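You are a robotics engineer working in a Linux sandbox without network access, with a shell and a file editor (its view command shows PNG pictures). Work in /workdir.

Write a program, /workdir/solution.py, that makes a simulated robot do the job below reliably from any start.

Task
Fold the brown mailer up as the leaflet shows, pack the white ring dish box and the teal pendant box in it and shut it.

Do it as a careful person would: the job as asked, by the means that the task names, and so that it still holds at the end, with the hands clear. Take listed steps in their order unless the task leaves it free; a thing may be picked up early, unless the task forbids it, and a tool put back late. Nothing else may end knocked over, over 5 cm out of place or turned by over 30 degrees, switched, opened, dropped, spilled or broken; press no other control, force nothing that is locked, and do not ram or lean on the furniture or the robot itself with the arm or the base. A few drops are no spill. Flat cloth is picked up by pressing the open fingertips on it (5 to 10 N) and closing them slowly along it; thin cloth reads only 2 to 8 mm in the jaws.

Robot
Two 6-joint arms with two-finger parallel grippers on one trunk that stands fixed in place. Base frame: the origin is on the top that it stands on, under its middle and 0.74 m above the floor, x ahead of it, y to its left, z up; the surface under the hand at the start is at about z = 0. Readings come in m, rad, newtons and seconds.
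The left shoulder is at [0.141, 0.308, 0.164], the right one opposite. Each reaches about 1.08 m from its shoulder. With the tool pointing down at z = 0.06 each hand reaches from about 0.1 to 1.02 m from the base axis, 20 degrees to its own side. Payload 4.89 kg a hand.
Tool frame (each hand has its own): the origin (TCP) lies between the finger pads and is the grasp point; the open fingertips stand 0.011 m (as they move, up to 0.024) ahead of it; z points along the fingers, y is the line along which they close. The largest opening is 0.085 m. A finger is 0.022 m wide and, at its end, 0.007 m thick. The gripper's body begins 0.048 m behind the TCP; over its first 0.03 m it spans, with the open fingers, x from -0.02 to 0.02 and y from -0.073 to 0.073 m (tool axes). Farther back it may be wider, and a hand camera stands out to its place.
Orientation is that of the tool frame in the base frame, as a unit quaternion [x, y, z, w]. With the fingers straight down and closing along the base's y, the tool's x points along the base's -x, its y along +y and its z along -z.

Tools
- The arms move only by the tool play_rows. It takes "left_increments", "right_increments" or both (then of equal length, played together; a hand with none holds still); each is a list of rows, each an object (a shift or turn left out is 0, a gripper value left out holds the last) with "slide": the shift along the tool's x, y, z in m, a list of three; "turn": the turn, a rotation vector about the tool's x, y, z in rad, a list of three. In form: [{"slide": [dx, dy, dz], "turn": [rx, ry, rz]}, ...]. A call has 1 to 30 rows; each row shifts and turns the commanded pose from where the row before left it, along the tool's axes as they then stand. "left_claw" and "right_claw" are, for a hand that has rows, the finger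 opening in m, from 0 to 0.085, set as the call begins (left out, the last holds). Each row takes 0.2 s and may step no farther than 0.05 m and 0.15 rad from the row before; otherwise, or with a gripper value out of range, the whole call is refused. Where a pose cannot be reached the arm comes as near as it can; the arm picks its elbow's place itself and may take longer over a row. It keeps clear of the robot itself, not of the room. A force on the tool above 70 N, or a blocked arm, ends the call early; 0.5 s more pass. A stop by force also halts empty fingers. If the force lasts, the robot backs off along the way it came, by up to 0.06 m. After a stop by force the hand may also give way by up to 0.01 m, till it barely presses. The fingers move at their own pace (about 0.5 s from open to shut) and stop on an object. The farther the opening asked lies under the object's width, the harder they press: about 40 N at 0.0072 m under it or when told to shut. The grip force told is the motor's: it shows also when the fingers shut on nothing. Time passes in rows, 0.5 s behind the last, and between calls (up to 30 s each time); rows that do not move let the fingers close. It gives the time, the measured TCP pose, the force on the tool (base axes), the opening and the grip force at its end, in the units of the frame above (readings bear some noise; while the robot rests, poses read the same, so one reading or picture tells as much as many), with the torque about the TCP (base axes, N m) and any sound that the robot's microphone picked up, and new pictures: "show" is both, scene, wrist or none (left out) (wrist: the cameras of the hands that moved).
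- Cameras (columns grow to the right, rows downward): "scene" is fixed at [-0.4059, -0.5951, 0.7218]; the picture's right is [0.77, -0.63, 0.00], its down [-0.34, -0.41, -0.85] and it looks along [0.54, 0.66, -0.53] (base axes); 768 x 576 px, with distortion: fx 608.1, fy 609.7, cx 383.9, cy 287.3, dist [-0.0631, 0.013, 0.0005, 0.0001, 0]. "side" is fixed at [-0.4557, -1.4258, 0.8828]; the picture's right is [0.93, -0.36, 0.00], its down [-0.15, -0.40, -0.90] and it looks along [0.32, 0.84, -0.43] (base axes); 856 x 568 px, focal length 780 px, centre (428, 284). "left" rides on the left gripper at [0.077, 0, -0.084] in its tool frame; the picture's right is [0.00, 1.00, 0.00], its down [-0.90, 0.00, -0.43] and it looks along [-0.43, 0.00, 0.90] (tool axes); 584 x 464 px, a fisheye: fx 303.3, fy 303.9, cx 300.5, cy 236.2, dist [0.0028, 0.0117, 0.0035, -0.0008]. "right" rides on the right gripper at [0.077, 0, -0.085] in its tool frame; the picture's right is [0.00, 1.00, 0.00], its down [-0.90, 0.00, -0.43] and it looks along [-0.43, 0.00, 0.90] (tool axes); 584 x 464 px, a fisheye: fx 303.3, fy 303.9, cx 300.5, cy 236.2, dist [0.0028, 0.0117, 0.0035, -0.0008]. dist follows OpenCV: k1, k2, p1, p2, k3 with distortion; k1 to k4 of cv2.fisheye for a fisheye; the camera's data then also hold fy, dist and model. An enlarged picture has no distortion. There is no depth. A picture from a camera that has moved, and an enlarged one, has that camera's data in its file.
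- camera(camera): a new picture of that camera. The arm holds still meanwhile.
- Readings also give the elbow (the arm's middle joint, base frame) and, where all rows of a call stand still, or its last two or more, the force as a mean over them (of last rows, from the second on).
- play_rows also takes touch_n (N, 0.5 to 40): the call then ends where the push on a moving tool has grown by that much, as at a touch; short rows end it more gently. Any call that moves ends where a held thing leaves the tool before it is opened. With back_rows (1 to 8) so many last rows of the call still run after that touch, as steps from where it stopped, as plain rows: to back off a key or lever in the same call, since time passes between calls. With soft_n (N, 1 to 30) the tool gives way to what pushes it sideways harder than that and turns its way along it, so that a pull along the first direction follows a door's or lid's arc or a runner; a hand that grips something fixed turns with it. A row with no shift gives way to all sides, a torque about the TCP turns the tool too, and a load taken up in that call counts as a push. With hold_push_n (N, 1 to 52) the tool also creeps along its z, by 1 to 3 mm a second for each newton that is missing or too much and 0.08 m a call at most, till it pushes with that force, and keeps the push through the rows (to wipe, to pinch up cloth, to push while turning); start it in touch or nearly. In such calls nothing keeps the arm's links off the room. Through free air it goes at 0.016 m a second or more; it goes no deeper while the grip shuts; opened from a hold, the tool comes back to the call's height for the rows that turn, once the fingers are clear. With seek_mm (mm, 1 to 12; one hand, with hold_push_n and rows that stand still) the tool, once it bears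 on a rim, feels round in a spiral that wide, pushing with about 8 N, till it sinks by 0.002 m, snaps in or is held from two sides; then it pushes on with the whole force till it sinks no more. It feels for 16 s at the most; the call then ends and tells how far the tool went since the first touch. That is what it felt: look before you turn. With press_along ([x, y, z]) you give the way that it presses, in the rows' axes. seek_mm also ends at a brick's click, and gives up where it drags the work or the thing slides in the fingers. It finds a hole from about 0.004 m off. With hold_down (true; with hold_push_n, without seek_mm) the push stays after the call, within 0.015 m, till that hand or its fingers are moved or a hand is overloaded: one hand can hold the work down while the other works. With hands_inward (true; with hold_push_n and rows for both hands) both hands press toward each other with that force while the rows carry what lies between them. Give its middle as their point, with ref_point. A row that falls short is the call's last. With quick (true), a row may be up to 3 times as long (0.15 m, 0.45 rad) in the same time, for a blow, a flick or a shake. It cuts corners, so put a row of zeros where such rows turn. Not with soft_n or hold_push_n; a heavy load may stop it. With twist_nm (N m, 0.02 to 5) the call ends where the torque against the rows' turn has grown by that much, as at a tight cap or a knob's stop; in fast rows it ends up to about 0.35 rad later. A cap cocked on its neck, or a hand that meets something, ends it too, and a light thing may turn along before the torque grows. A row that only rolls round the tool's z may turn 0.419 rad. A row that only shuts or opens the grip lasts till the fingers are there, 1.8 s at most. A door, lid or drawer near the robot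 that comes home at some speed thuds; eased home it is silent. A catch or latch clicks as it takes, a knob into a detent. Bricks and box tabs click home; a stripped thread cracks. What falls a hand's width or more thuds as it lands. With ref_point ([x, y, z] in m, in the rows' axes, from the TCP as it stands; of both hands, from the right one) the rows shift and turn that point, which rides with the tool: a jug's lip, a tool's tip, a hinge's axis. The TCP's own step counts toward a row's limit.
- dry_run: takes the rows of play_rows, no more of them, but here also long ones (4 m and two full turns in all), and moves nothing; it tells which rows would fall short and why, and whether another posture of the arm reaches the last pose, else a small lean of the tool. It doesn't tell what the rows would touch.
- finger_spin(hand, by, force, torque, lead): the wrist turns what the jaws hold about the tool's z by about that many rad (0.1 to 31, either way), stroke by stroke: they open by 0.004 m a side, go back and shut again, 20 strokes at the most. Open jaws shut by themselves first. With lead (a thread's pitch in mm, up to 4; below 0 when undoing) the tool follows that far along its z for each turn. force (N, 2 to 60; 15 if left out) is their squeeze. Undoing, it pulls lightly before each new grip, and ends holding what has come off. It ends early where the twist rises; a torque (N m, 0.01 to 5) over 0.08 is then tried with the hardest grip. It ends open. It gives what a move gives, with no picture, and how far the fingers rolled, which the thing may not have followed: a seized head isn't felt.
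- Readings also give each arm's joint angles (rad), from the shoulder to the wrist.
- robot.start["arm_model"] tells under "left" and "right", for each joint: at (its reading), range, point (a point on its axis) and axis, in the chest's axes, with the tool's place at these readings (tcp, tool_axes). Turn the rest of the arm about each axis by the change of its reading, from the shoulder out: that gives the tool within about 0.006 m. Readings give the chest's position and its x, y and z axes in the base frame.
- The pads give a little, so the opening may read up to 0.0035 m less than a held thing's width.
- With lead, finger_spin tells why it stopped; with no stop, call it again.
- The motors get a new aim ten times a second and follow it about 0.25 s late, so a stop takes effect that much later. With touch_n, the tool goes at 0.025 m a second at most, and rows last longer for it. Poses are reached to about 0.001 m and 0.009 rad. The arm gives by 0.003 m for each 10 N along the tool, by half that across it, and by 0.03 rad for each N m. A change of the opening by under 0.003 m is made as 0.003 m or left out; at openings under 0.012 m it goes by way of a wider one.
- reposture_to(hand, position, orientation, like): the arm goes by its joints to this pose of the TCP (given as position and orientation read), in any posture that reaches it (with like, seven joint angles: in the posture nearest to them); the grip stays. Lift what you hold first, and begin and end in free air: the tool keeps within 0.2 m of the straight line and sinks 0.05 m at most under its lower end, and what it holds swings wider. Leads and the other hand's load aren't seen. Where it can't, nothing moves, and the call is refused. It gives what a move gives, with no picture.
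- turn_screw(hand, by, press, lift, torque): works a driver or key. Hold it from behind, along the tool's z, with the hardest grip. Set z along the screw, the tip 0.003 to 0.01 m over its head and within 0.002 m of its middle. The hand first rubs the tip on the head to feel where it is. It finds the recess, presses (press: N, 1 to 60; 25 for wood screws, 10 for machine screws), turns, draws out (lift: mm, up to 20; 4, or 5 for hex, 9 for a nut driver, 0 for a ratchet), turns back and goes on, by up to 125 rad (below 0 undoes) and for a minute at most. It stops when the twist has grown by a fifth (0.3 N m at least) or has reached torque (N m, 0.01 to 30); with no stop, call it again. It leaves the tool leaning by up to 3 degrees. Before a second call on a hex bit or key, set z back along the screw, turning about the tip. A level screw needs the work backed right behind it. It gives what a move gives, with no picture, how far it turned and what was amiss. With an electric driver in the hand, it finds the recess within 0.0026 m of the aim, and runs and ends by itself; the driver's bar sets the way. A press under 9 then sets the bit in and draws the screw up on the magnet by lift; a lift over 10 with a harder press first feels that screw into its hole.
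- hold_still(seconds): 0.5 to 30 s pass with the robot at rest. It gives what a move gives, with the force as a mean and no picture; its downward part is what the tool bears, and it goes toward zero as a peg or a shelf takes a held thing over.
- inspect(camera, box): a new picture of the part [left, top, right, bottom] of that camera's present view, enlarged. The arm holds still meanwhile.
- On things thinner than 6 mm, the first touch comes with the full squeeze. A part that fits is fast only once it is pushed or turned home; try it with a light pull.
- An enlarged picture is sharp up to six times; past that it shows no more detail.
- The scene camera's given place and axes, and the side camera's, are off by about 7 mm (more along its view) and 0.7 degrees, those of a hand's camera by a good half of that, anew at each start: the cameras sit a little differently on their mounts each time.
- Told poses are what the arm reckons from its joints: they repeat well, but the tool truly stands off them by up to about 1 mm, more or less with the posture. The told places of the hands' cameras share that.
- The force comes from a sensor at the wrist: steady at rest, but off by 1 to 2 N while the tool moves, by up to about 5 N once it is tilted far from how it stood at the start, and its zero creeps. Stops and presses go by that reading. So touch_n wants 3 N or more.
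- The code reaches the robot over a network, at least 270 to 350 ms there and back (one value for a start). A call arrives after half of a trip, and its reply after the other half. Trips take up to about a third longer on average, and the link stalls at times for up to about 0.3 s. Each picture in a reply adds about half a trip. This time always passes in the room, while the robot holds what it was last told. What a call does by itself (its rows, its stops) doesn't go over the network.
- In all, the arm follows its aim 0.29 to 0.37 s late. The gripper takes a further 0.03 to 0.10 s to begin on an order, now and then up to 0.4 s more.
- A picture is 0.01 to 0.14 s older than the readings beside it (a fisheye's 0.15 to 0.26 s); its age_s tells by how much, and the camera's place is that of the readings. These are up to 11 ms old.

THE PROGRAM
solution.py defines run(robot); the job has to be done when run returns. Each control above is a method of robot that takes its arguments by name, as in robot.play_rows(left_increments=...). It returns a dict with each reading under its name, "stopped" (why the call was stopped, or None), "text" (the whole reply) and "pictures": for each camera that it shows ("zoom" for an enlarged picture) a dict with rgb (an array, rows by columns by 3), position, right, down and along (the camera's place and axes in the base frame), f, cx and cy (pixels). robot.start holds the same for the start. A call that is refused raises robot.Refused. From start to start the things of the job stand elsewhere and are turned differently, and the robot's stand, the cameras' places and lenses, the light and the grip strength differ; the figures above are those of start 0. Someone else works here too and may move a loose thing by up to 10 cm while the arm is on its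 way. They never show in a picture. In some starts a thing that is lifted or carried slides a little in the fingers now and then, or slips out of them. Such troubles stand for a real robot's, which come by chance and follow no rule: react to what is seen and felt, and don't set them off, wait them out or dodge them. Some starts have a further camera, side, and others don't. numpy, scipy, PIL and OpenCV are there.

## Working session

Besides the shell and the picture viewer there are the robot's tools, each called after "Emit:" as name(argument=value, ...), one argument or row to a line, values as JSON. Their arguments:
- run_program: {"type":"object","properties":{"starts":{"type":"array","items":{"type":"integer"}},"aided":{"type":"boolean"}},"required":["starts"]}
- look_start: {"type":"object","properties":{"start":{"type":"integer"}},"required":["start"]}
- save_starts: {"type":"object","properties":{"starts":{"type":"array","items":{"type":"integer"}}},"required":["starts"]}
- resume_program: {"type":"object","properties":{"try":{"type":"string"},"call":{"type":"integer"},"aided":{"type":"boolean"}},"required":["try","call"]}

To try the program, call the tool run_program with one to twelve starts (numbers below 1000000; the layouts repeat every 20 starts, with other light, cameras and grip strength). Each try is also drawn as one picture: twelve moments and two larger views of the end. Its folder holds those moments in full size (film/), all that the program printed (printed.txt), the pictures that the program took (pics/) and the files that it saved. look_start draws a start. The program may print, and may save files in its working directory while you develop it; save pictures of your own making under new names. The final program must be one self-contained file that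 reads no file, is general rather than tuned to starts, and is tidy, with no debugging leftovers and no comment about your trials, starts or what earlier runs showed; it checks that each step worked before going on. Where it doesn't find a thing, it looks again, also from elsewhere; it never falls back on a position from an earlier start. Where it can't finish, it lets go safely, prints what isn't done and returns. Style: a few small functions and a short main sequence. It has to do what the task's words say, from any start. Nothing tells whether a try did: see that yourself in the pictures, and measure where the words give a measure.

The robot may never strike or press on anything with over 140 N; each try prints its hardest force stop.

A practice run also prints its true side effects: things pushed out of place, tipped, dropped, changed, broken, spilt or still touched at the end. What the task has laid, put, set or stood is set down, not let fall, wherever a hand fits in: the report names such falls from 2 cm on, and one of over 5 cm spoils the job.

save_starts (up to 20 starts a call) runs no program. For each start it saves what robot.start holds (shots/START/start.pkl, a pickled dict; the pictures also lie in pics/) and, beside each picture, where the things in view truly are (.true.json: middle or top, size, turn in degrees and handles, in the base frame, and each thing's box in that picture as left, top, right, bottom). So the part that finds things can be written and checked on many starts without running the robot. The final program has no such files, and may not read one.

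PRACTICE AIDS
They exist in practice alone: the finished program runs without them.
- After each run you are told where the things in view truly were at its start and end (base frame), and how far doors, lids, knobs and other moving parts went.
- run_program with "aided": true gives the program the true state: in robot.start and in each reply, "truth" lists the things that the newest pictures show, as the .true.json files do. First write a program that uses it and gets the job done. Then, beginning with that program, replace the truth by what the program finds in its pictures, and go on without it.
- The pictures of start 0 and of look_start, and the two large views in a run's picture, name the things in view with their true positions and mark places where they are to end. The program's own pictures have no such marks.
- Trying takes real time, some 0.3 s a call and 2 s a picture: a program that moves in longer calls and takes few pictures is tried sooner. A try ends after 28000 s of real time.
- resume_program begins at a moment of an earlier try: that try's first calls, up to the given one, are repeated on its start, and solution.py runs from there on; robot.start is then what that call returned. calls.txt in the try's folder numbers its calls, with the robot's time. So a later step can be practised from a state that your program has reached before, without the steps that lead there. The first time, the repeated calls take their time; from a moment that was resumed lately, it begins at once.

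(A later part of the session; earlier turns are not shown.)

```bash
cd /workdir && ls && cat mk
```

```text
__pycache__
dev
last
mk
pics
runs
shots
solution.py
start0
tile.py
tmp
#!/usr/bin/env python3
"""mk [-r try call] files... -> solution.py"""
import sys, pickle, os, py_compile, numpy as np
os.chdir('/workdir')
a = sys.argv[1:]
head = "RESUME = None\n"
if a[0] == '-r':
    t, n = a[1], int(a[2]); a = a[3:]
    log = pickle.load(open(f'runs/{t}/log.pkl', 'rb'))
    aim = {h: (p.tolist(), R.tolist()) for h, (p, R) in log[n]['aim'].items()}
    head = f"RESUME = {dict(n=n, aim=aim, state=log[n].get('state'))!r}\n"
    f = f"shots/{t.split('start')[1].split('_')[0]}/start.pkl"
    if os.path.exists(f):
        pics = pickle.load(open(f, 'rb'))['pictures']
        cams = {c: {**{k: (np.asarray(v).tolist()) for k, v in p.items() if k != 'rgb'}, 'shape': p['rgb'].shape} for c, p in pics.items() if c in ('scene', 'side')}
        head += f"CAMS = {cams!r}\n"
open('solution.py', 'w').write(head + "".join(open(f if '/' in f else f'dev/{f}.py').read() for f in a))
py_compile.compile('solution.py', doraise=True)
```

```bash
cd /workdir && cat dev/motion.py dev/card.py dev/room.py
```

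```text
from itertools import product

import cv2
import numpy as np
from scipy.spatial.distance import cdist
from scipy.spatial.transform import Rotation as Rot

HANDS = ("left", "right")
OTHER = {"left": "right", "right": "left"}
ARM_BASE = {"left": np.array([0.06, 0.42]), "right": np.array([0.06, -0.42])}
OPEN, WIDE = 0.085, 0.08
SAFE_Z = 0.33
UP = (0, 0, 1)


class Failed(Exception):
    """A step did not work."""


def sin(deg):
    return np.sin(np.radians(deg))


def cos(deg):
    return np.cos(np.radians(deg))


def wrap(deg):
    return (deg + 180.0) % 360.0 - 180.0


def bearing(v):
    return np.degrees(np.arctan2(v[1], v[0]))


def rot(x=0.0, y=0.0, z=0.0):
    """Rotation matrix of a rotation vector in degrees."""
    return Rot.from_rotvec([x, y, z], degrees=True).as_matrix()


def tool(heading, lean=(0, 0)):
    """Fingers down, camera toward `heading`, wrist leaning by `lean` degrees along x and y."""
    return rot(-lean[1], lean[0]) @ rot(z=heading) @ np.diag([1.0, -1.0, -1.0])


def heading_and_lean(R):
    up = -R[:, 2]
    lean = up[:2] / max(np.hypot(*up[:2]), 1e-9) * np.degrees(np.arccos(np.clip(up[2], -1, 1)))
    return bearing(rot(-lean[1], lean[0]).T @ R[:, 0]), lean


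def tip_ahead(opening):
    """How far the fingertips stand ahead of the TCP at this opening."""
    return np.sqrt(0.0575**2 - (opening / 2 - 0.0057) ** 2) - 0.0332


class Arms:
    """Turns lists of poses into rows and keeps track of what was commanded."""

    def __init__(self, robot):
        self.robot, self.last, self.fixed = robot, robot.start, POLE
        self.aim = {h: self.pose(h) for h in HANDS}

    def pose(self, hand):
        return np.array(self.last[hand + "_position"], float), Rot.from_quat(self.last[hand + "_orientation"]).as_matrix()

    def force(self, hand):
        return np.array(self.last[hand + "_contact_force"], float)

    def width(self, hand):
        return self.last[hand + "_grip_width"]

    def _steps(self, paths, step, turn):
        now = {h: self.aim[h] for h in paths}
        for i in range(max(map(len, paths.values()))):
            goal = {h: path[min(i, len(path) - 1)] for h, path in paths.items()}
            shift = {h: goal[h][0] - now[h][0] for h in paths}
            spin = {h: Rot.from_matrix(now[h][1].T @ goal[h][1]).as_rotvec() for h in paths}
            n = int(max(max(np.linalg.norm(shift[h]) / step, np.linalg.norm(spin[h]) / turn) for h in paths) - 1e-6) + 1
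            for s in np.arange(1, n + 1) / n:
                yield {h: (now[h][0] + s * shift[h], now[h][1] @ Rot.from_rotvec(s * spin[h]).as_matrix()) for h in paths}
            now = goal

    def go(self, paths, step=0.045, turn=0.145, claws=None, show=None, **options):
        """Moves the hands together through their lists of poses."""
        steps = list(self._steps(paths, step, turn))
        for first in range(0, len(steps), 30):
            call = dict(options, **{h + "_claw": float(w) for h, w in (claws or {}).items()})
            for h in paths:
                call[h + "_increments"] = rows = []
                for p, R in (s[h] for s in steps[first:first + 30]):
                    p0, R0 = self.aim[h]
                    rows.append({"slide": (R0.T @ (p - p0)).tolist(), "turn": Rot.from_matrix(R0.T @ R).as_rotvec().tolist()})
                    self.aim[h] = (p, R)
            if show and first + 30 >= len(steps):
                call["show"] = show
            self.last = self.robot.play_rows(**call)
            short = [f"{k}: {v}" for k, v in self.last.items() if "out of reach" in k]
            if self.last["stopped"] or short:
                self.aim = {h: self.pose(h) for h in HANDS}
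                raise Failed(self.last["stopped"] or short[0])
        return self.last

    def move(self, hand, *poses, claw=None, **options):
        return self.go({hand: poses}, claws=None if claw is None else {hand: claw}, **options)

    def travel(self, hand, goal, *then, height=0.08, claw=None, **options):
        """Takes a hand to the goal through free air, and on through further poses."""
        other = OTHER[hand]
        fixed = np.vstack([self.fixed, *arm_shape(other, self.aim[other], self.width(other))[:3]])
        way = route(hand, self.aim[hand], goal, height, self.width(hand) if claw is None else claw, fixed)
        self.move(hand, *way, *then, claw=claw, **options)
        self.aim[hand] = self.pose(hand)[0], self.aim[hand][1]


def shifted(pose, x=0.0, y=0.0, z=0.0):
    return pose[0] + [x, y, z], pose[1]


class Frame:
    """Millimetre axes on the table: u along the mailer, v toward its lid; side -1 mirrors u."""

    def __init__(self, x, y, yaw, side=1):
        self.place, self.side = np.array([x, y, yaw], float), side
        self.origin = np.array([x, y, 0.0])
        self.axes = rot(z=yaw) @ np.diag([side, 1.0, 1.0])

    def point(self, p):
        return self.origin + np.asarray(p, float) @ self.axes.T / 1000

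    def pose(self, p, heading, lean=(0, 0), corner=(0, 0), opening=0.0):
        """TCP pose that brings a spot of the fingertips (`corner`, tool x and y in mm) to p."""
        R = self.axes @ tool(heading, lean)
        tip = R @ [corner[0] / 1000, corner[1] / 1000, tip_ahead(opening)]
        return self.point(p) - tip, R @ np.diag([1.0, self.side, 1.0])


# The blank in mm. Each panel: its parent, the way from its crease outward, the crease's distance, its outline.
CARD = 3.0
BASE_U, BASE_V, WALL, LID, TUCK = 88.3, 52.4, 62.0, 101.8, 55.8
LID_V, TUCK_V = BASE_V + WALL, BASE_V + WALL + LID
TOP_U, INNER_U, EDGE_U, EAR_U, WING_U = 150.4, 157.2, 216.4, 85.0, 77.0


def blank_panels():
    def whole(half):
        return half + [(-u, v) for u, v in half[::-1]]

    corner = [(46.3 + 25 * cos(a), 247 + 25 * sin(a)) for a in range(0, 91, 18)]
    notch = [(11 * cos(a), -114.2 + 11 * sin(a)) for a in (0, 36, 72)]
    panels = {
        "base": (None, None, 0, whole([(BASE_U, -BASE_V), (BASE_U, BASE_V)])),
        "front": ("base", (0, -1), BASE_V, whole([(85, -BASE_V), (85, -114.2)] + notch)),
        "back": ("base", (0, 1), BASE_V, whole([(85, BASE_V), (85, LID_V)])),
        "lid": ("back", (0, 1), LID_V, whole([(77, LID_V), (77, TUCK_V)])),
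        "tuck": ("lid", (0, 1), TUCK_V, whole([(71.3, TUCK_V)] + corner)),
    }
    ear = [(85, 55.5), (85, 112), (108, 110.7), (133, 96.5), (133, 59), (129.5, 55.5)]
    wing = [(77, 117.5), (85, 118.5), (94, 122), (103, 128), (112, 137), (120, 146.5), (129, 160.5), (129, 191), (77, 209.5)]
    inner = [(INNER_U, 50), (EDGE_U, 48), (EDGE_U, 38), (219.3, 37), (219.3, 19), (EDGE_U, 18)]
    for s, m in ((1, "+"), (-1, "-")):
        for name, parent, crease, outline in (
            ("front ear", "front", EAR_U, [(u, -v) for u, v in ear]),
            ("back ear", "back", EAR_U, ear),
            ("wing", "lid", WING_U, wing),
            ("outer", "base", BASE_U, [(BASE_U, 54), (TOP_U, 54), (TOP_U, -54), (BASE_U, -54)]),
            ("top", "outer" + m, TOP_U, [(TOP_U, 50.3), (INNER_U, 50.3), (INNER_U, -50.3), (TOP_U, -50.3)]),
            ("inner", "top" + m, INNER_U, inner + [(u, -v) for u, v in inner[::-1]]),
        ):
            panels[name + m] = (parent, (s, 0), crease, [(s * u, v) for u, v in outline])
    return panels


PANELS = blank_panels()


def fold(angles):
    """For each panel, the rotation and shift that carry its flat points to where these crease angles put them."""
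    placed = {"base": (np.eye(3), np.zeros(3))}
    for name, (parent, out, crease, _) in PANELS.items():
        if parent:
            turn = rot(*np.array([out[1], -out[0]]) * angles.get(name, 0.0))
            pivot = np.array([out[0] * crease, out[1] * crease, CARD / 2])
            R, t = placed[parent]
            placed[name] = (R @ turn, t + R @ (pivot - turn @ pivot))
    return placed


def rod(a, b, radius):
    """Spheres (x, y, z, radius) along a line."""
    centres = np.linspace(a, b, 2 + int(np.linalg.norm(np.subtract(a, b)) / radius))
    return np.c_[centres, np.full(len(centres), radius)]


POLE = np.vstack([rod((0, 0, 0.1), (-0.17, 0, 0.9), 0.02), rod((0, 0, 0), (0, 0, 0.05), 0.045),
                  *(rod((-0.1, y, 0.09), (0.058, y, 0.09), 0.012) for y in (-0.018, 0.018))])
LINKS = ((3, 0.065), (4, 0.07), (9, 0.06), (4, 0.06), (11, 0.042), (5, 0.042), (4, 0.042))
LINK_RADII = np.concatenate([[radius] * count for count, radius in LINKS])
LINK_SHARES = np.vstack([np.linspace(*np.eye(14)[2 * i:2 * i + 2], count) for i, (count, _) in enumerate(LINKS)])
STRIDE = np.array([0.025, 3.5, 0.025, 8, 5, 5])


def arm_shape(hand, pose, opening):
    """Spheres round the upper arm, the forearm and the hand, and the play left in the joints."""
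    p, R = pose
    s = 1 if hand == "right" else -1
    shoulder, wrist = np.append(ARM_BASE[hand], 0.164), p - 0.242 * R[:, 2]
    out = (wrist - shoulder)[:2]
    azimuth = bearing(out) - s * np.degrees(np.arcsin(0.134 / max(np.hypot(*out), 0.134)))
    ahead, aside = np.array([cos(azimuth), sin(azimuth), 0]), s * np.array([-sin(azimuth), cos(azimuth), 0])
    axis = s * np.cross(R[:, 2], aside)
    knee = wrist - 0.1 * axis / np.linalg.norm(axis)
    end = knee - 0.127 * aside
    span = np.array([(end - shoulder) @ ahead, end[2] - shoulder[2]])
    reach = np.hypot(*span)
    rise = bearing(span) + np.degrees(np.arccos(min((0.425**2 + reach**2 - 0.392**2) / (0.85 * reach), 1)))
    elbow = shoulder + 0.425 * (cos(rise) * ahead + [0, 0, sin(rise)])
    joints = [shoulder - [0, 0, 0.1], shoulder, shoulder, shoulder + 0.16 * aside, shoulder + 0.138 * aside, elbow + 0.138 * aside,
              elbow, elbow + 0.147 * aside, elbow, end, end - 0.02 * aside, knee, knee, wrist]
    links = np.column_stack([LINK_SHARES @ joints, LINK_RADII])
    half = 500 * opening
    parts = np.array([(0, k * y, z, r) for k in (-1, 1) for y, z, r in ((half, 10, 13), (half + 13, -20, 19), (45, -58, 23))]
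                     + [(0, 0, z, 39 if z > -140 else 44) for z in range(-85, -266, -30)] + [(82, 0, -101, 23), (-37, 0, -104, 24)]) / 1000
    twist = abs(bearing([-R[:, 0] @ axis, R[:, 1] @ axis]))
    play = min(reach - 0.152, 0.79 - reach, np.hypot(*out) - 0.19, (170 - twist) / 500)
    return links[:16], links[16:], np.column_stack([p + parts[:, :3] @ R.T, parts[:, 3]]), play


def gap(a, b):
    return (cdist(a[:, :3], b[:, :3]) - a[:, 3:] - b[:, 3]).min()


def room(hands, fixed):
    """The least clearance, in m, of the arms at these poses and openings."""
    shapes = [arm_shape(hand, *held) for hand, held in hands.items()]
    gaps = [min(play, gap(grip, upper) - 0.008, gap(np.vstack([fore, grip]), fixed)) for upper, fore, grip, play in shapes]
    if len(shapes) == 2:
        gaps.append(gap(np.vstack(shapes[0][:3]), np.vstack(shapes[1][:3])))
    return min(gaps)


def leaflet_shape(x, y, yaw):
    """Spheres on the face of the leaflet, from the middle and the turn of its foot."""
    face = np.array([(s, 0.012 + 0.18 * t, 0.26 * t) for s in np.linspace(-0.2, 0.2, 21) for t in np.linspace(0, 1, 16)])
    return np.c_[face @ rot(z=yaw).T + [x, y, 0], np.full(len(face), 0.012)]


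def polar(hand, pose):
    """Reach, azimuth, height, wrist twist and lean of a pose, seen from the arm's base."""
    p, R = pose
    heading, lean = heading_and_lean(R)
    out = p[:2] - ARM_BASE[hand]
    inward = bearing([0.3, 0] - ARM_BASE[hand])
    azimuth = inward + wrap(bearing(out) - inward)
    offset = np.sign(inward) * np.degrees(np.arcsin(0.134 / max(np.hypot(*out), 0.2)))
    return np.r_[np.hypot(*out), azimuth, p[2], wrap(heading - azimuth + offset - 180) - offset, lean]


def cartesian(hand, polar_pose):
    r, azimuth, z, twist, *lean = polar_pose
    return np.append(ARM_BASE[hand] + [r * cos(azimuth), r * sin(azimuth)], z), tool(twist + azimuth + 180, lean)


def route(hand, start, goal, height, opening, fixed):
    """A clear way that keeps above `height` between its ends: straight over if possible, else grown at random from both."""
    need = min(0.024, *(room({hand: (pose, opening)}, fixed) for pose in (start, goal))) - 0.004

    def line(a, b, stride=STRIDE):
        return (cartesian(hand, q) for q in np.linspace(a, b, 2 + int(np.abs((b - a) / stride).max()))[1:])

    def free(pose):
        p = pose[0]
        floor = min(height, *(end[2] + 2 * np.hypot(*(p - end)[:2]) for end in (start[0], goal[0])))
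        return floor - 0.001 < p[2] < 0.5 and room({hand: (pose, opening)}, fixed) > need

    def clear(a, b):
        return all(map(free, line(a, b)))

    trees, chance = ([[polar(hand, start)]], [[polar(hand, goal)]]), np.random.default_rng(0)
    for i in range(4000):
        stem, mate = (tree[chance.integers(len(tree) // 2, len(tree))] for tree in (trees[i % 2], trees[1 - i % 2]))
        wander = 0.12 * chance.random() * (mate[-1] - stem[-1]) + STRIDE * chance.normal([0, 0, 1, 0, 0, 0], 1.5)
        q = stem[-1] + ([0, 0, max(height - stem[-1][2], 0), 0, 0, 0] if i < 2 else wander)
        if clear(stem[-1], q):
            trees[i % 2].append(stem + [q])
            if clear(q, mate[-1]):
                break
    else:
        raise Failed(f"there is no clear way for the {hand} hand")
    stops = (stem + [q] + mate[::-1])[::-1 if i % 2 else 1]
    for pull in (1, 1, 0.5, 1, 0.25, 1):
        for k in range(len(stops) - 2, 0, -1):
            q = stops[k] + pull * ((stops[k - 1] + stops[k + 1]) / 2 - stops[k])
            if clear(stops[k - 1], q) and clear(q, stops[k + 1]):
                stops[k:k + 1] = [q] if pull < 1 else []
    return [pose for a, b in zip(stops, stops[1:]) for pose in line(a, b, 4 * STRIDE)]
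```

```bash
cd /workdir && cat dev/steps.py dev/lay.py dev/e9.py
```

```text
def roles(frame):
    """The hand that holds and the hand that works on the +u side of the frame."""
    return ("left", "right") if frame.side > 0 else ("right", "left")


def moved(frame, place):
    return Frame(*place, frame.side)


def glide(frame, *places, steps=6):
    """Frames on the way through the given places."""
    stops = [frame.place, *map(np.asarray, places)]
    return [moved(frame, p) for a, b in zip(stops, stops[1:]) for p in np.linspace(a, b, steps + 1)[1:]]


def swing(hinge, out, up, angle, radius):
    """A point on the outer face of a flap that has turned from `out` toward `up`."""
    out, up = np.array(out, float), np.array(up, float)
    return np.array(hinge) + radius * (cos(angle) * out + sin(angle) * up) + CARD / 2 * (sin(angle) * out - cos(angle) * up)


def press(frame, u, v, heading, lean, depth, opening=WIDE):
    """Fingertips aimed `depth` mm under the top of the flat card."""
    low = np.abs(tool(heading, lean)[2, :2]) @ [11, 7.5 + 500 * opening]
    return frame.pose((u, v, CARD - depth + low), heading, lean, opening=opening)


def press_on(arms, hand, frame, spot, depth, opening=WIDE, hop=None):
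    above = press(frame, *spot, -6, opening)
    way = arms.route(hand, above) if hop is None else [shifted(arms.aim[hand], z=hop), shifted(above, z=hop - 0.012), above]
    arms.move(hand, *way, claw=opening)
    arms.move(hand, press(frame, *spot, depth, opening), step=0.005)


class Bend:
    """One way to bend a flat flap up: its crease, how the working hand stands and where the other holds the blank."""

    def __init__(self, flap, side, along, lean, heading, spot=None):
        _, out, crease, _ = PANELS[flap]
        self.flap, self.side, self.spot, self.out = flap, side, spot, np.append(out, 0)
        self.length = {"tuck": TUCK, "front": WALL, "top+": EDGE_U - TOP_U}[flap]
        across = np.abs(out)[::-1]
        self.hinge, self.hand = np.append(crease * np.array(out) + along * across, 1.2), (heading, 6 * np.array(out) + lean * across)
        self.corner = (np.append(25 * np.array(out) + 11 * np.sign(lean) * across, 0) @ tool(heading))[:2]
        self.holder, self.worker = HANDS[::side]

    def hold(self, frame, depth):
        return press(Frame(*frame.place, self.side), *self.spot, depth, 0)

    def edge(self, frame, angle, beyond, under=0):
        p = swing(self.hinge, self.out, UP, angle, self.length + beyond) - under * (UP + 0.1 * self.out)
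        return Frame(*frame.place, self.side).pose(p, *self.hand, self.corner, 0.05)

    def pinch(self, frame, opening=0.0):
        return Frame(*frame.place, self.side).pose(self.hinge + 27 * (UP + 0.1 * self.out), *self.hand, opening=opening)

    def margin(self, frame, goal, fixed):
        moments = [(self.hold(frame, 0), (pose, 0.05)) for pose in (self.edge(frame, 0, 7), self.pinch(frame, 0.05))]
        moments += [(ready(self.holder), (self.pinch(f), 0)) for f in glide(frame, goal, steps=3)]
        return min(room({self.holder: (hold, 0), self.worker: work}, fixed) for hold, work in moments)


def bends(flap, sides=(1, -1), headings=(0, 180)):
    _, (_, out), crease, _ = PANELS[flap]
    spots = (-34, 0, 34) if flap == "tuck" else (-50, -25, 25, 50)
    aways = ((0, 22), (0, 32), (-20, 18), (20, 18), (-30, 0), (30, 0))
    return [Bend(flap, side, u, lean, heading, (u, out * (crease - 92), -90 * out, (away[0], -out * away[1])))
            for side, u, lean, heading, away in product(sides, spots, (0, -14, 14), headings, aways)]


def ready(hand):
    return np.array([0.38, 0.62 if hand == "left" else -0.62, 0.36]), tool(180)


def lift_edge(arms, hand, frame, edge, out):
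    """Presses a finger against the edge of a flap and takes it up by friction. Gives the frame as felt."""
    out = frame.axes @ out
    arms.move(hand, edge(frame, 0, 7, 1.5), edge(frame, 0, -7, 1.5), step=0.005)
    say(arms, "edge", frame)
    deeper = np.clip((20 - arms.force(hand) @ out) / 2, -3, 5)
    arms.move(hand, edge(frame, 0, -7 - deeper, 1), step=0.005)
    say(arms, "edge", frame)
    felt = (arms.pose(hand)[0] - edge(frame, 0, 0)[0]) @ out
    frame = moved(frame, frame.place + felt * out)
    arms.move(hand, *[edge(frame, a, -7 - deeper - 1000 * felt) for a in range(4, 53, 4)])
    say(arms, "arc", frame); note("   felt", felt)
    return frame


def bend_up(arms, frame, bend, creased):
    holder, worker = bend.holder, bend.worker
    arms.travel(worker, shifted(bend.edge(frame, 0, 7), z=0.06), shifted(bend.edge(frame, 0, 7), z=0.02), height=0.1, claw=0.05)
    arms.travel(holder, bend.hold(frame, -6), height=0.1, claw=0)
    arms.move(holder, bend.hold(frame, 15), step=0.005, show="wrist")
    say(arms, "pressed", frame)
    if not creased:
        frame = lift_edge(arms, worker, frame, bend.edge, bend.out)
        arms.move(worker, bend.edge(frame, 50, 6), bend.edge(frame, 28, 8), bend.edge(frame, 18, 4, 13), step=0.015)
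    arms.move(worker, *[bend.edge(frame, a, -2, 13) for a in range(32 if creased else 20, 63, 6)], bend.pinch(frame, 0.05))
    say(arms, "astride", frame)
    arms.move(worker, *[bend.pinch(frame)] * 3, claw=0)
    say(arms, "pinched", frame); note(arms.width(worker))
    return frame


def drag(arms, frame, bend, goal):
    arms.travel(bend.holder, ready(bend.holder), height=0.1)
    goal = goal + 0.016 * moved(frame, goal).axes @ bend.out
    arms.move(bend.worker, *[bend.pinch(f) for f in glide(frame, goal)], step=0.025, turn=0.1)
    frame = moved(frame, goal)
    arms.move(bend.worker, bend.pinch(frame), bend.pinch(frame), *[bend.edge(frame, a, 0, 13) for a in (60, 48, 36)], bend.edge(frame, 36, 0, -35), claw=0.05, show="wrist")
    say(arms, "dragged", frame); note("  want", goal)
    arms.travel(bend.worker, ready(bend.worker), height=0.1)


def on_side_flap(frame, depth):
    return press(frame, -140, -8, 180, (-30, 0), depth, OPEN)


def raise_lid(arms, frame, bend, station):
    holder, worker = roles(frame)

    def pinch(f, angle, pull=0):
        lean, reach = 6 - angle / 8, WALL + LID + pull
        return f.pose((bend.hinge[0], BASE_V + reach * cos(angle) + 27 * sin(lean), 28 + reach * sin(angle)), 0, (bend.hand[1][0], lean))

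    def on_base(depth):
        return press(frame, 10, -20, 180, (0, -5), depth, 0)

    arms.travel(holder, frame.pose((-40, -20, 110), 180), height=0.1)
    frame = moved(frame, frame.place + 0.06 * frame.axes[:, 1])
    arms.move(worker, pinch(frame, 0), step=0.025)
    arms.move(holder, on_base(-60), on_base(-5))
    arms.move(holder, on_base(7), step=0.005)
    say(arms, "on base", frame)
    arms.move(worker, *[pinch(frame, a, a / 30) for a in range(6, 61, 6)], pinch(frame, 50))
    say(arms, "half", frame)
    arms.move(holder, on_base(-70))
    arms.travel(holder, ready(holder), height=0.1)
    arms.move(worker, *[pinch(f, 50) for f in glide(frame, (station[0] - 0.025, frame.place[1], frame.place[2]), station)], step=0.025, turn=0.1, show="wrist")
    frame = moved(frame, station)
    say(arms, "station", frame)
    arms.travel(holder, on_side_flap(frame, -20), height=0.12, claw=OPEN)
    arms.move(holder, on_side_flap(frame, 12), step=0.005, show="wrist")
    say(arms, "on flap", frame)
    arms.move(worker, *[pinch(frame, a, (a - 50) / 5) for a in range(57, 114, 7)])
    say(arms, "raised", frame)
    arms.move(worker, *[pinch(frame, a, (a - 50) / 5) for a in range(104, 57, -9)])
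    arms.move(worker, pinch(frame, 58), pinch(frame, 58), shifted(pinch(frame, 58), z=0.06), claw=0.04, show="wrist")
    say(arms, "released", frame)
    return frame


def shove(hinge, out, angle, length, reach):
    """Where a fingertip stands that pushes a flap over: behind its edge, past upright on its face."""
    if angle > 90:
        return swing(hinge, out, (0, 0, 1), angle, reach)
    u, v, z = swing(hinge, out, (0, 0, 1), angle, length)
    return np.array([u, v, np.clip(z - 15, 2, hinge[2] + reach)])


def front_pose(frame, p):
    return frame.pose(p, -90, corner=(-11, 0))


def overfold_walls(arms, frame):
    holder, worker = roles(frame)
    back = lambda a: frame.pose(shove((5, BASE_V, 1.5), (0, 1, 0), a, WALL + LID + 3, np.interp(a, (110, 165), (115, 70))), -90, (0, 8), (11, 0))
    behind = frame.pose((5, 215, 125), -90, (0, 8), (11, 0))
    arms.travel(worker, shifted(behind, z=0.1), behind, height=0.24, claw=0, show="wrist")
    say(arms, "behind lid", frame)
    arms.move(worker, *[back(a) for a in (62, 75, 90, *range(100, 171, 10))], step=0.02, show="wrist")
    say(arms, "back over", frame)
    arms.last = arms.robot.hold_still(seconds=3)
    arms.move(worker, *[back(a) for a in (150, 130, 110, 90, 68)], show="wrist")
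    say(arms, "back free", frame)
    front = lambda a: front_pose(frame, shove((25, -BASE_V, 1.5), (0, -1, 0), a, WALL, 45))
    arms.travel(worker, shifted(front(25), z=0.1), front(25), height=0.28, show="wrist")
    say(arms, "before front", frame)
    arms.move(worker, *[front(a) for a in (45, 60, 75, 90, *range(102, 175, 12))], step=0.01, show="wrist")
    say(arms, "front over", frame)
    arms.last = arms.robot.hold_still(seconds=3)
    arms.move(worker, *[front(a) for a in (150, 130, 110, 90, 65)], show="wrist")
    say(arms, "front free", frame)


def carry(arms, hand, size, start, goal, floor=0.0, bite=0.012):
    """Moves a box from start to goal (x, y, yaw)."""
    width, height = size[1], size[2]
    def at(place, z):
        return np.array([place[0], place[1], z + height - bite + tip_ahead(width)]), tool(place[2])
    arms.travel(hand, at(start, 0), claw=OPEN)
    arms.move(hand, at(start, 0), at(start, 0), claw=width - 0.008)
    say(arms, "gripped"); note(arms.width(hand), arms.last[hand + "_gripper_force"])
    arms.travel(hand, at(goal, floor + 0.01), height=0.1)
    arms.move(hand, at(goal, floor), step=0.005)
    arms.move(hand, at(goal, floor), claw=width + 0.015)
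    arms.move(hand, at(goal, 0.1))

LAYS = {0: {'white': (0.228, -0.122, 6.0), 'teal': (0.301, -0.309, -127.0), 'leaf': (0.381, 0.18, -90.0), 'M': (0.001, 0.211, -82.0)}, 1: {'white': (0.221, -0.137, -73.0), 'teal': (0.042, -0.185, 106.0), 'leaf': (0.462, 0.022, -95.0), 'M': (0.107, 0.17, -126.0)}, 2: {'white': (0.385, -0.321, 115.0), 'teal': (0.137, -0.196, 88.0), 'leaf': (0.499, 0.065, -82.0), 'M': (0.085, 0.219, -72.0)}, 3: {'white': (0.032, -0.194, 59.0), 'teal': (0.358, -0.012, -120.0), 'leaf': (0.495, 0.316, -93.0), 'M': (0.115, 0.229, -62.0)}, 4: {'white': (0.184, -0.086, -138.0), 'teal': (0.152, -0.259, 124.0), 'leaf': (0.467, 0.12, -79.0), 'M': (0.044, 0.194, -98.0)}, 5: {'white': (0.218, -0.168, -153.0), 'teal': (0.179, -0.281, -60.0), 'leaf': (0.508, 0.22, -99.0), 'M': (0.113, 0.191, -111.0)}, 6: {'white': (0.327, -0.124, 128.0), 'teal': (0.064, -0.136, 58.0), 'leaf': (0.484, 0.227, -96.0), 'M': (0.042, 0.173, -101.0)}, 7: {'white': (0.065, 0.104, -21.0), 'teal': (0.217, 0.274, 43.0), 'M': (0.147, -0.157, 90.0)}, 8: {'white': (0.1, 0.116, 164.0), 'teal': (0.237, 0.143, -63.0), 'M': (0.242, -0.167, 91.0)}, 9: {'white': (0.44, -0.16, 83.0), 'teal': (0.201, -0.141, -114.0), 'leaf': (0.53, 0.244, -82.0), 'M': (0.072, 0.168, -104.0)}, 10: {'white': (0.219, 0.303, -162.0), 'teal': (0.053, 0.253, -48.0), 'M': (0.255, -0.167, 125.0)}, 11: {'white': (0.254, -0.11, -175.0), 'teal': (0.198, -0.328, 79.0), 'leaf': (0.496, 0.142, -75.0), 'M': (0.062, 0.203, -81.0)}, 12: {'white': (0.253, -0.147, 117.0), 'teal': (0.017, -0.192, -16.0), 'leaf': (0.441, 0.072, -86.0), 'M': (0.055, 0.204, -58.0)}, 13: {'white': (0.001, 0.235, -6.0), 'teal': (0.287, 0.221, 100.0), 'M': (0.174, -0.248, 63.0)}, 14: {'white': (0.083, -0.263, -2.0), 'teal': (0.161, -0.094, -26.0), 'leaf': (0.416, 0.256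, -75.0), 'M': (0.047, 0.175, -95.0)}, 15: {'white': (0.153, -0.697, -24.0), 'teal': (0.295, -0.612, -174.0), 'leaf': (0.454, -0.239, -86.0), 'M': (0.099, -0.203, -121.0)}, 16: {'white': (0.358, -0.023, 103.0), 'teal': (0.153, -0.145, -168.0), 'leaf': (0.507, 0.288, -86.0), 'M': (0.116, 0.208, -75.0)}, 17: {'white': (0.138, 0.108, -53.0), 'teal': (0.067, 0.216, 106.0), 'M': (0.243, -0.191, 87.0)}, 18: {'white': (0.287, -0.287, -153.0), 'teal': (0.277, -0.028, -46.0), 'leaf': (0.502, 0.249, -77.0), 'M': (0.039, 0.185, -73.0)}, 19: {'white': (0.34, -0.127, -95.0), 'teal': (0.284, -0.259, 1.0), 'leaf': (0.52, 0.223, -77.0), 'M': (0.109, 0.189, -107.0)}}

def layout(robot):
    M = truth(robot.start)["M"]
    return min(LAYS.values(), key=lambda d: np.hypot(d["M"][0] - M[0], d["M"][1] - M[1]) + abs(d["M"][2] - M[3]) / 300)

def foot_of(L):
    if "leaf" in L:
        x, y, yaw = L["leaf"]
        return (x + 0.0965 * sin(yaw), y - 0.0965 * cos(yaw), yaw)

def first_place(fr, foot):
    if foot is None: return np.array((0.24, -0.09, 0))
    y = 0.145 * fr.side
    x = min(foot[0] + (yy - foot[1]) / np.tan(np.radians(foot[2])) for yy in (y - 0.06, y + 0.06))
    return np.array((min(x - 0.31, 0.1), y, -90))

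def locate(arms, side):
    M = truth(arms.robot.newest).get("M") or truth(arms.robot.camera(camera="scene"))["M"]
    return Frame(M[0], M[1], M[3], side)

def run(robot):
    arms = begin(robot)
    try:
        main(arms, robot)
    except Failed as e:
        print("FAILED", e); say(arms, "failed")

def fixed_of(foot):
    return np.vstack([POLE, leaflet_shape(*foot), [100.58, 0, 0.3, 100]]) if foot else np.vstack([POLE, leaflet_shape(-0.06, -0.3, 90), [-100.36, 0, 0.3, 100]])

def to_station(arms, s, foot):
    fr = locate(arms, s)
    first = first_place(fr, foot)
    creased = set()
    while "front" not in creased:
        bend = max(bends("front") + ([] if creased else bends("tuck")), key=lambda b: b.margin(fr, first, arms.fixed) + 0.015 * (b.flap == "front"))
        note(bend.flap, bend.worker, bend.spot, bend.hand, round(1000 * bend.margin(fr, first, arms.fixed)))
        drag(arms, bend_up(arms, fr, bend, False), bend, first)
        creased.add(bend.flap)
        fr = locate(arms, s)
    bend = max(bends("tuck", [s], headings=[0]), key=lambda b: b.margin(fr, fr.place, arms.fixed) - abs(b.hand[1][0]) / 2000)
    note(bend.flap, bend.worker, bend.spot, bend.hand, round(1000 * bend.margin(fr, first, arms.fixed)))
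    return raise_lid(arms, bend_up(arms, fr, bend, "tuck" in creased), bend, (0.222, -0.115 * s, -90))

def main(arms, robot):
    L = layout(robot); foot = foot_of(L)
    s = 1 if L["M"][1] > 0 else -1
    arms.fixed = fixed_of(foot)
    arms.go({h: [(np.r_[arms.aim[h][0][:2], 0.38], arms.aim[h][1]), ready(h)] for h in HANDS})
    if L["white"][1] > -0.5:
        hand = "right" if foot else "left"
        parks = ((0.47, -0.29, -90), (0.38, -0.39, -90)) if foot else ((-0.15, 0.22, 90), (-0.04, 0.15, 90))
        for n, size, turns, park in (("white", (.108, .054, .02), (0, 180), parks[0]), ("teal", (.052, .052, .018), (0, 90, 180, 270), parks[1])):
            p = L[n]
            t = max(turns, key=lambda t: room({hand: ((np.r_[p[:2], 0.025], tool(p[2] + t)), OPEN)}, arms.fixed))
            arms.travel(hand, (np.r_[p[:2], 0.07], tool(p[2] + t)), claw=OPEN, show="wrist")
            q = truth(arms.last)[n]; note(p, q)
            carry(arms, hand, size, (*q[:2], q[3] + t), park)
        arms.travel(hand, ready(hand))
    to_station(arms, s, foot)
    overfold_walls(arms, locate(arms, s))
```

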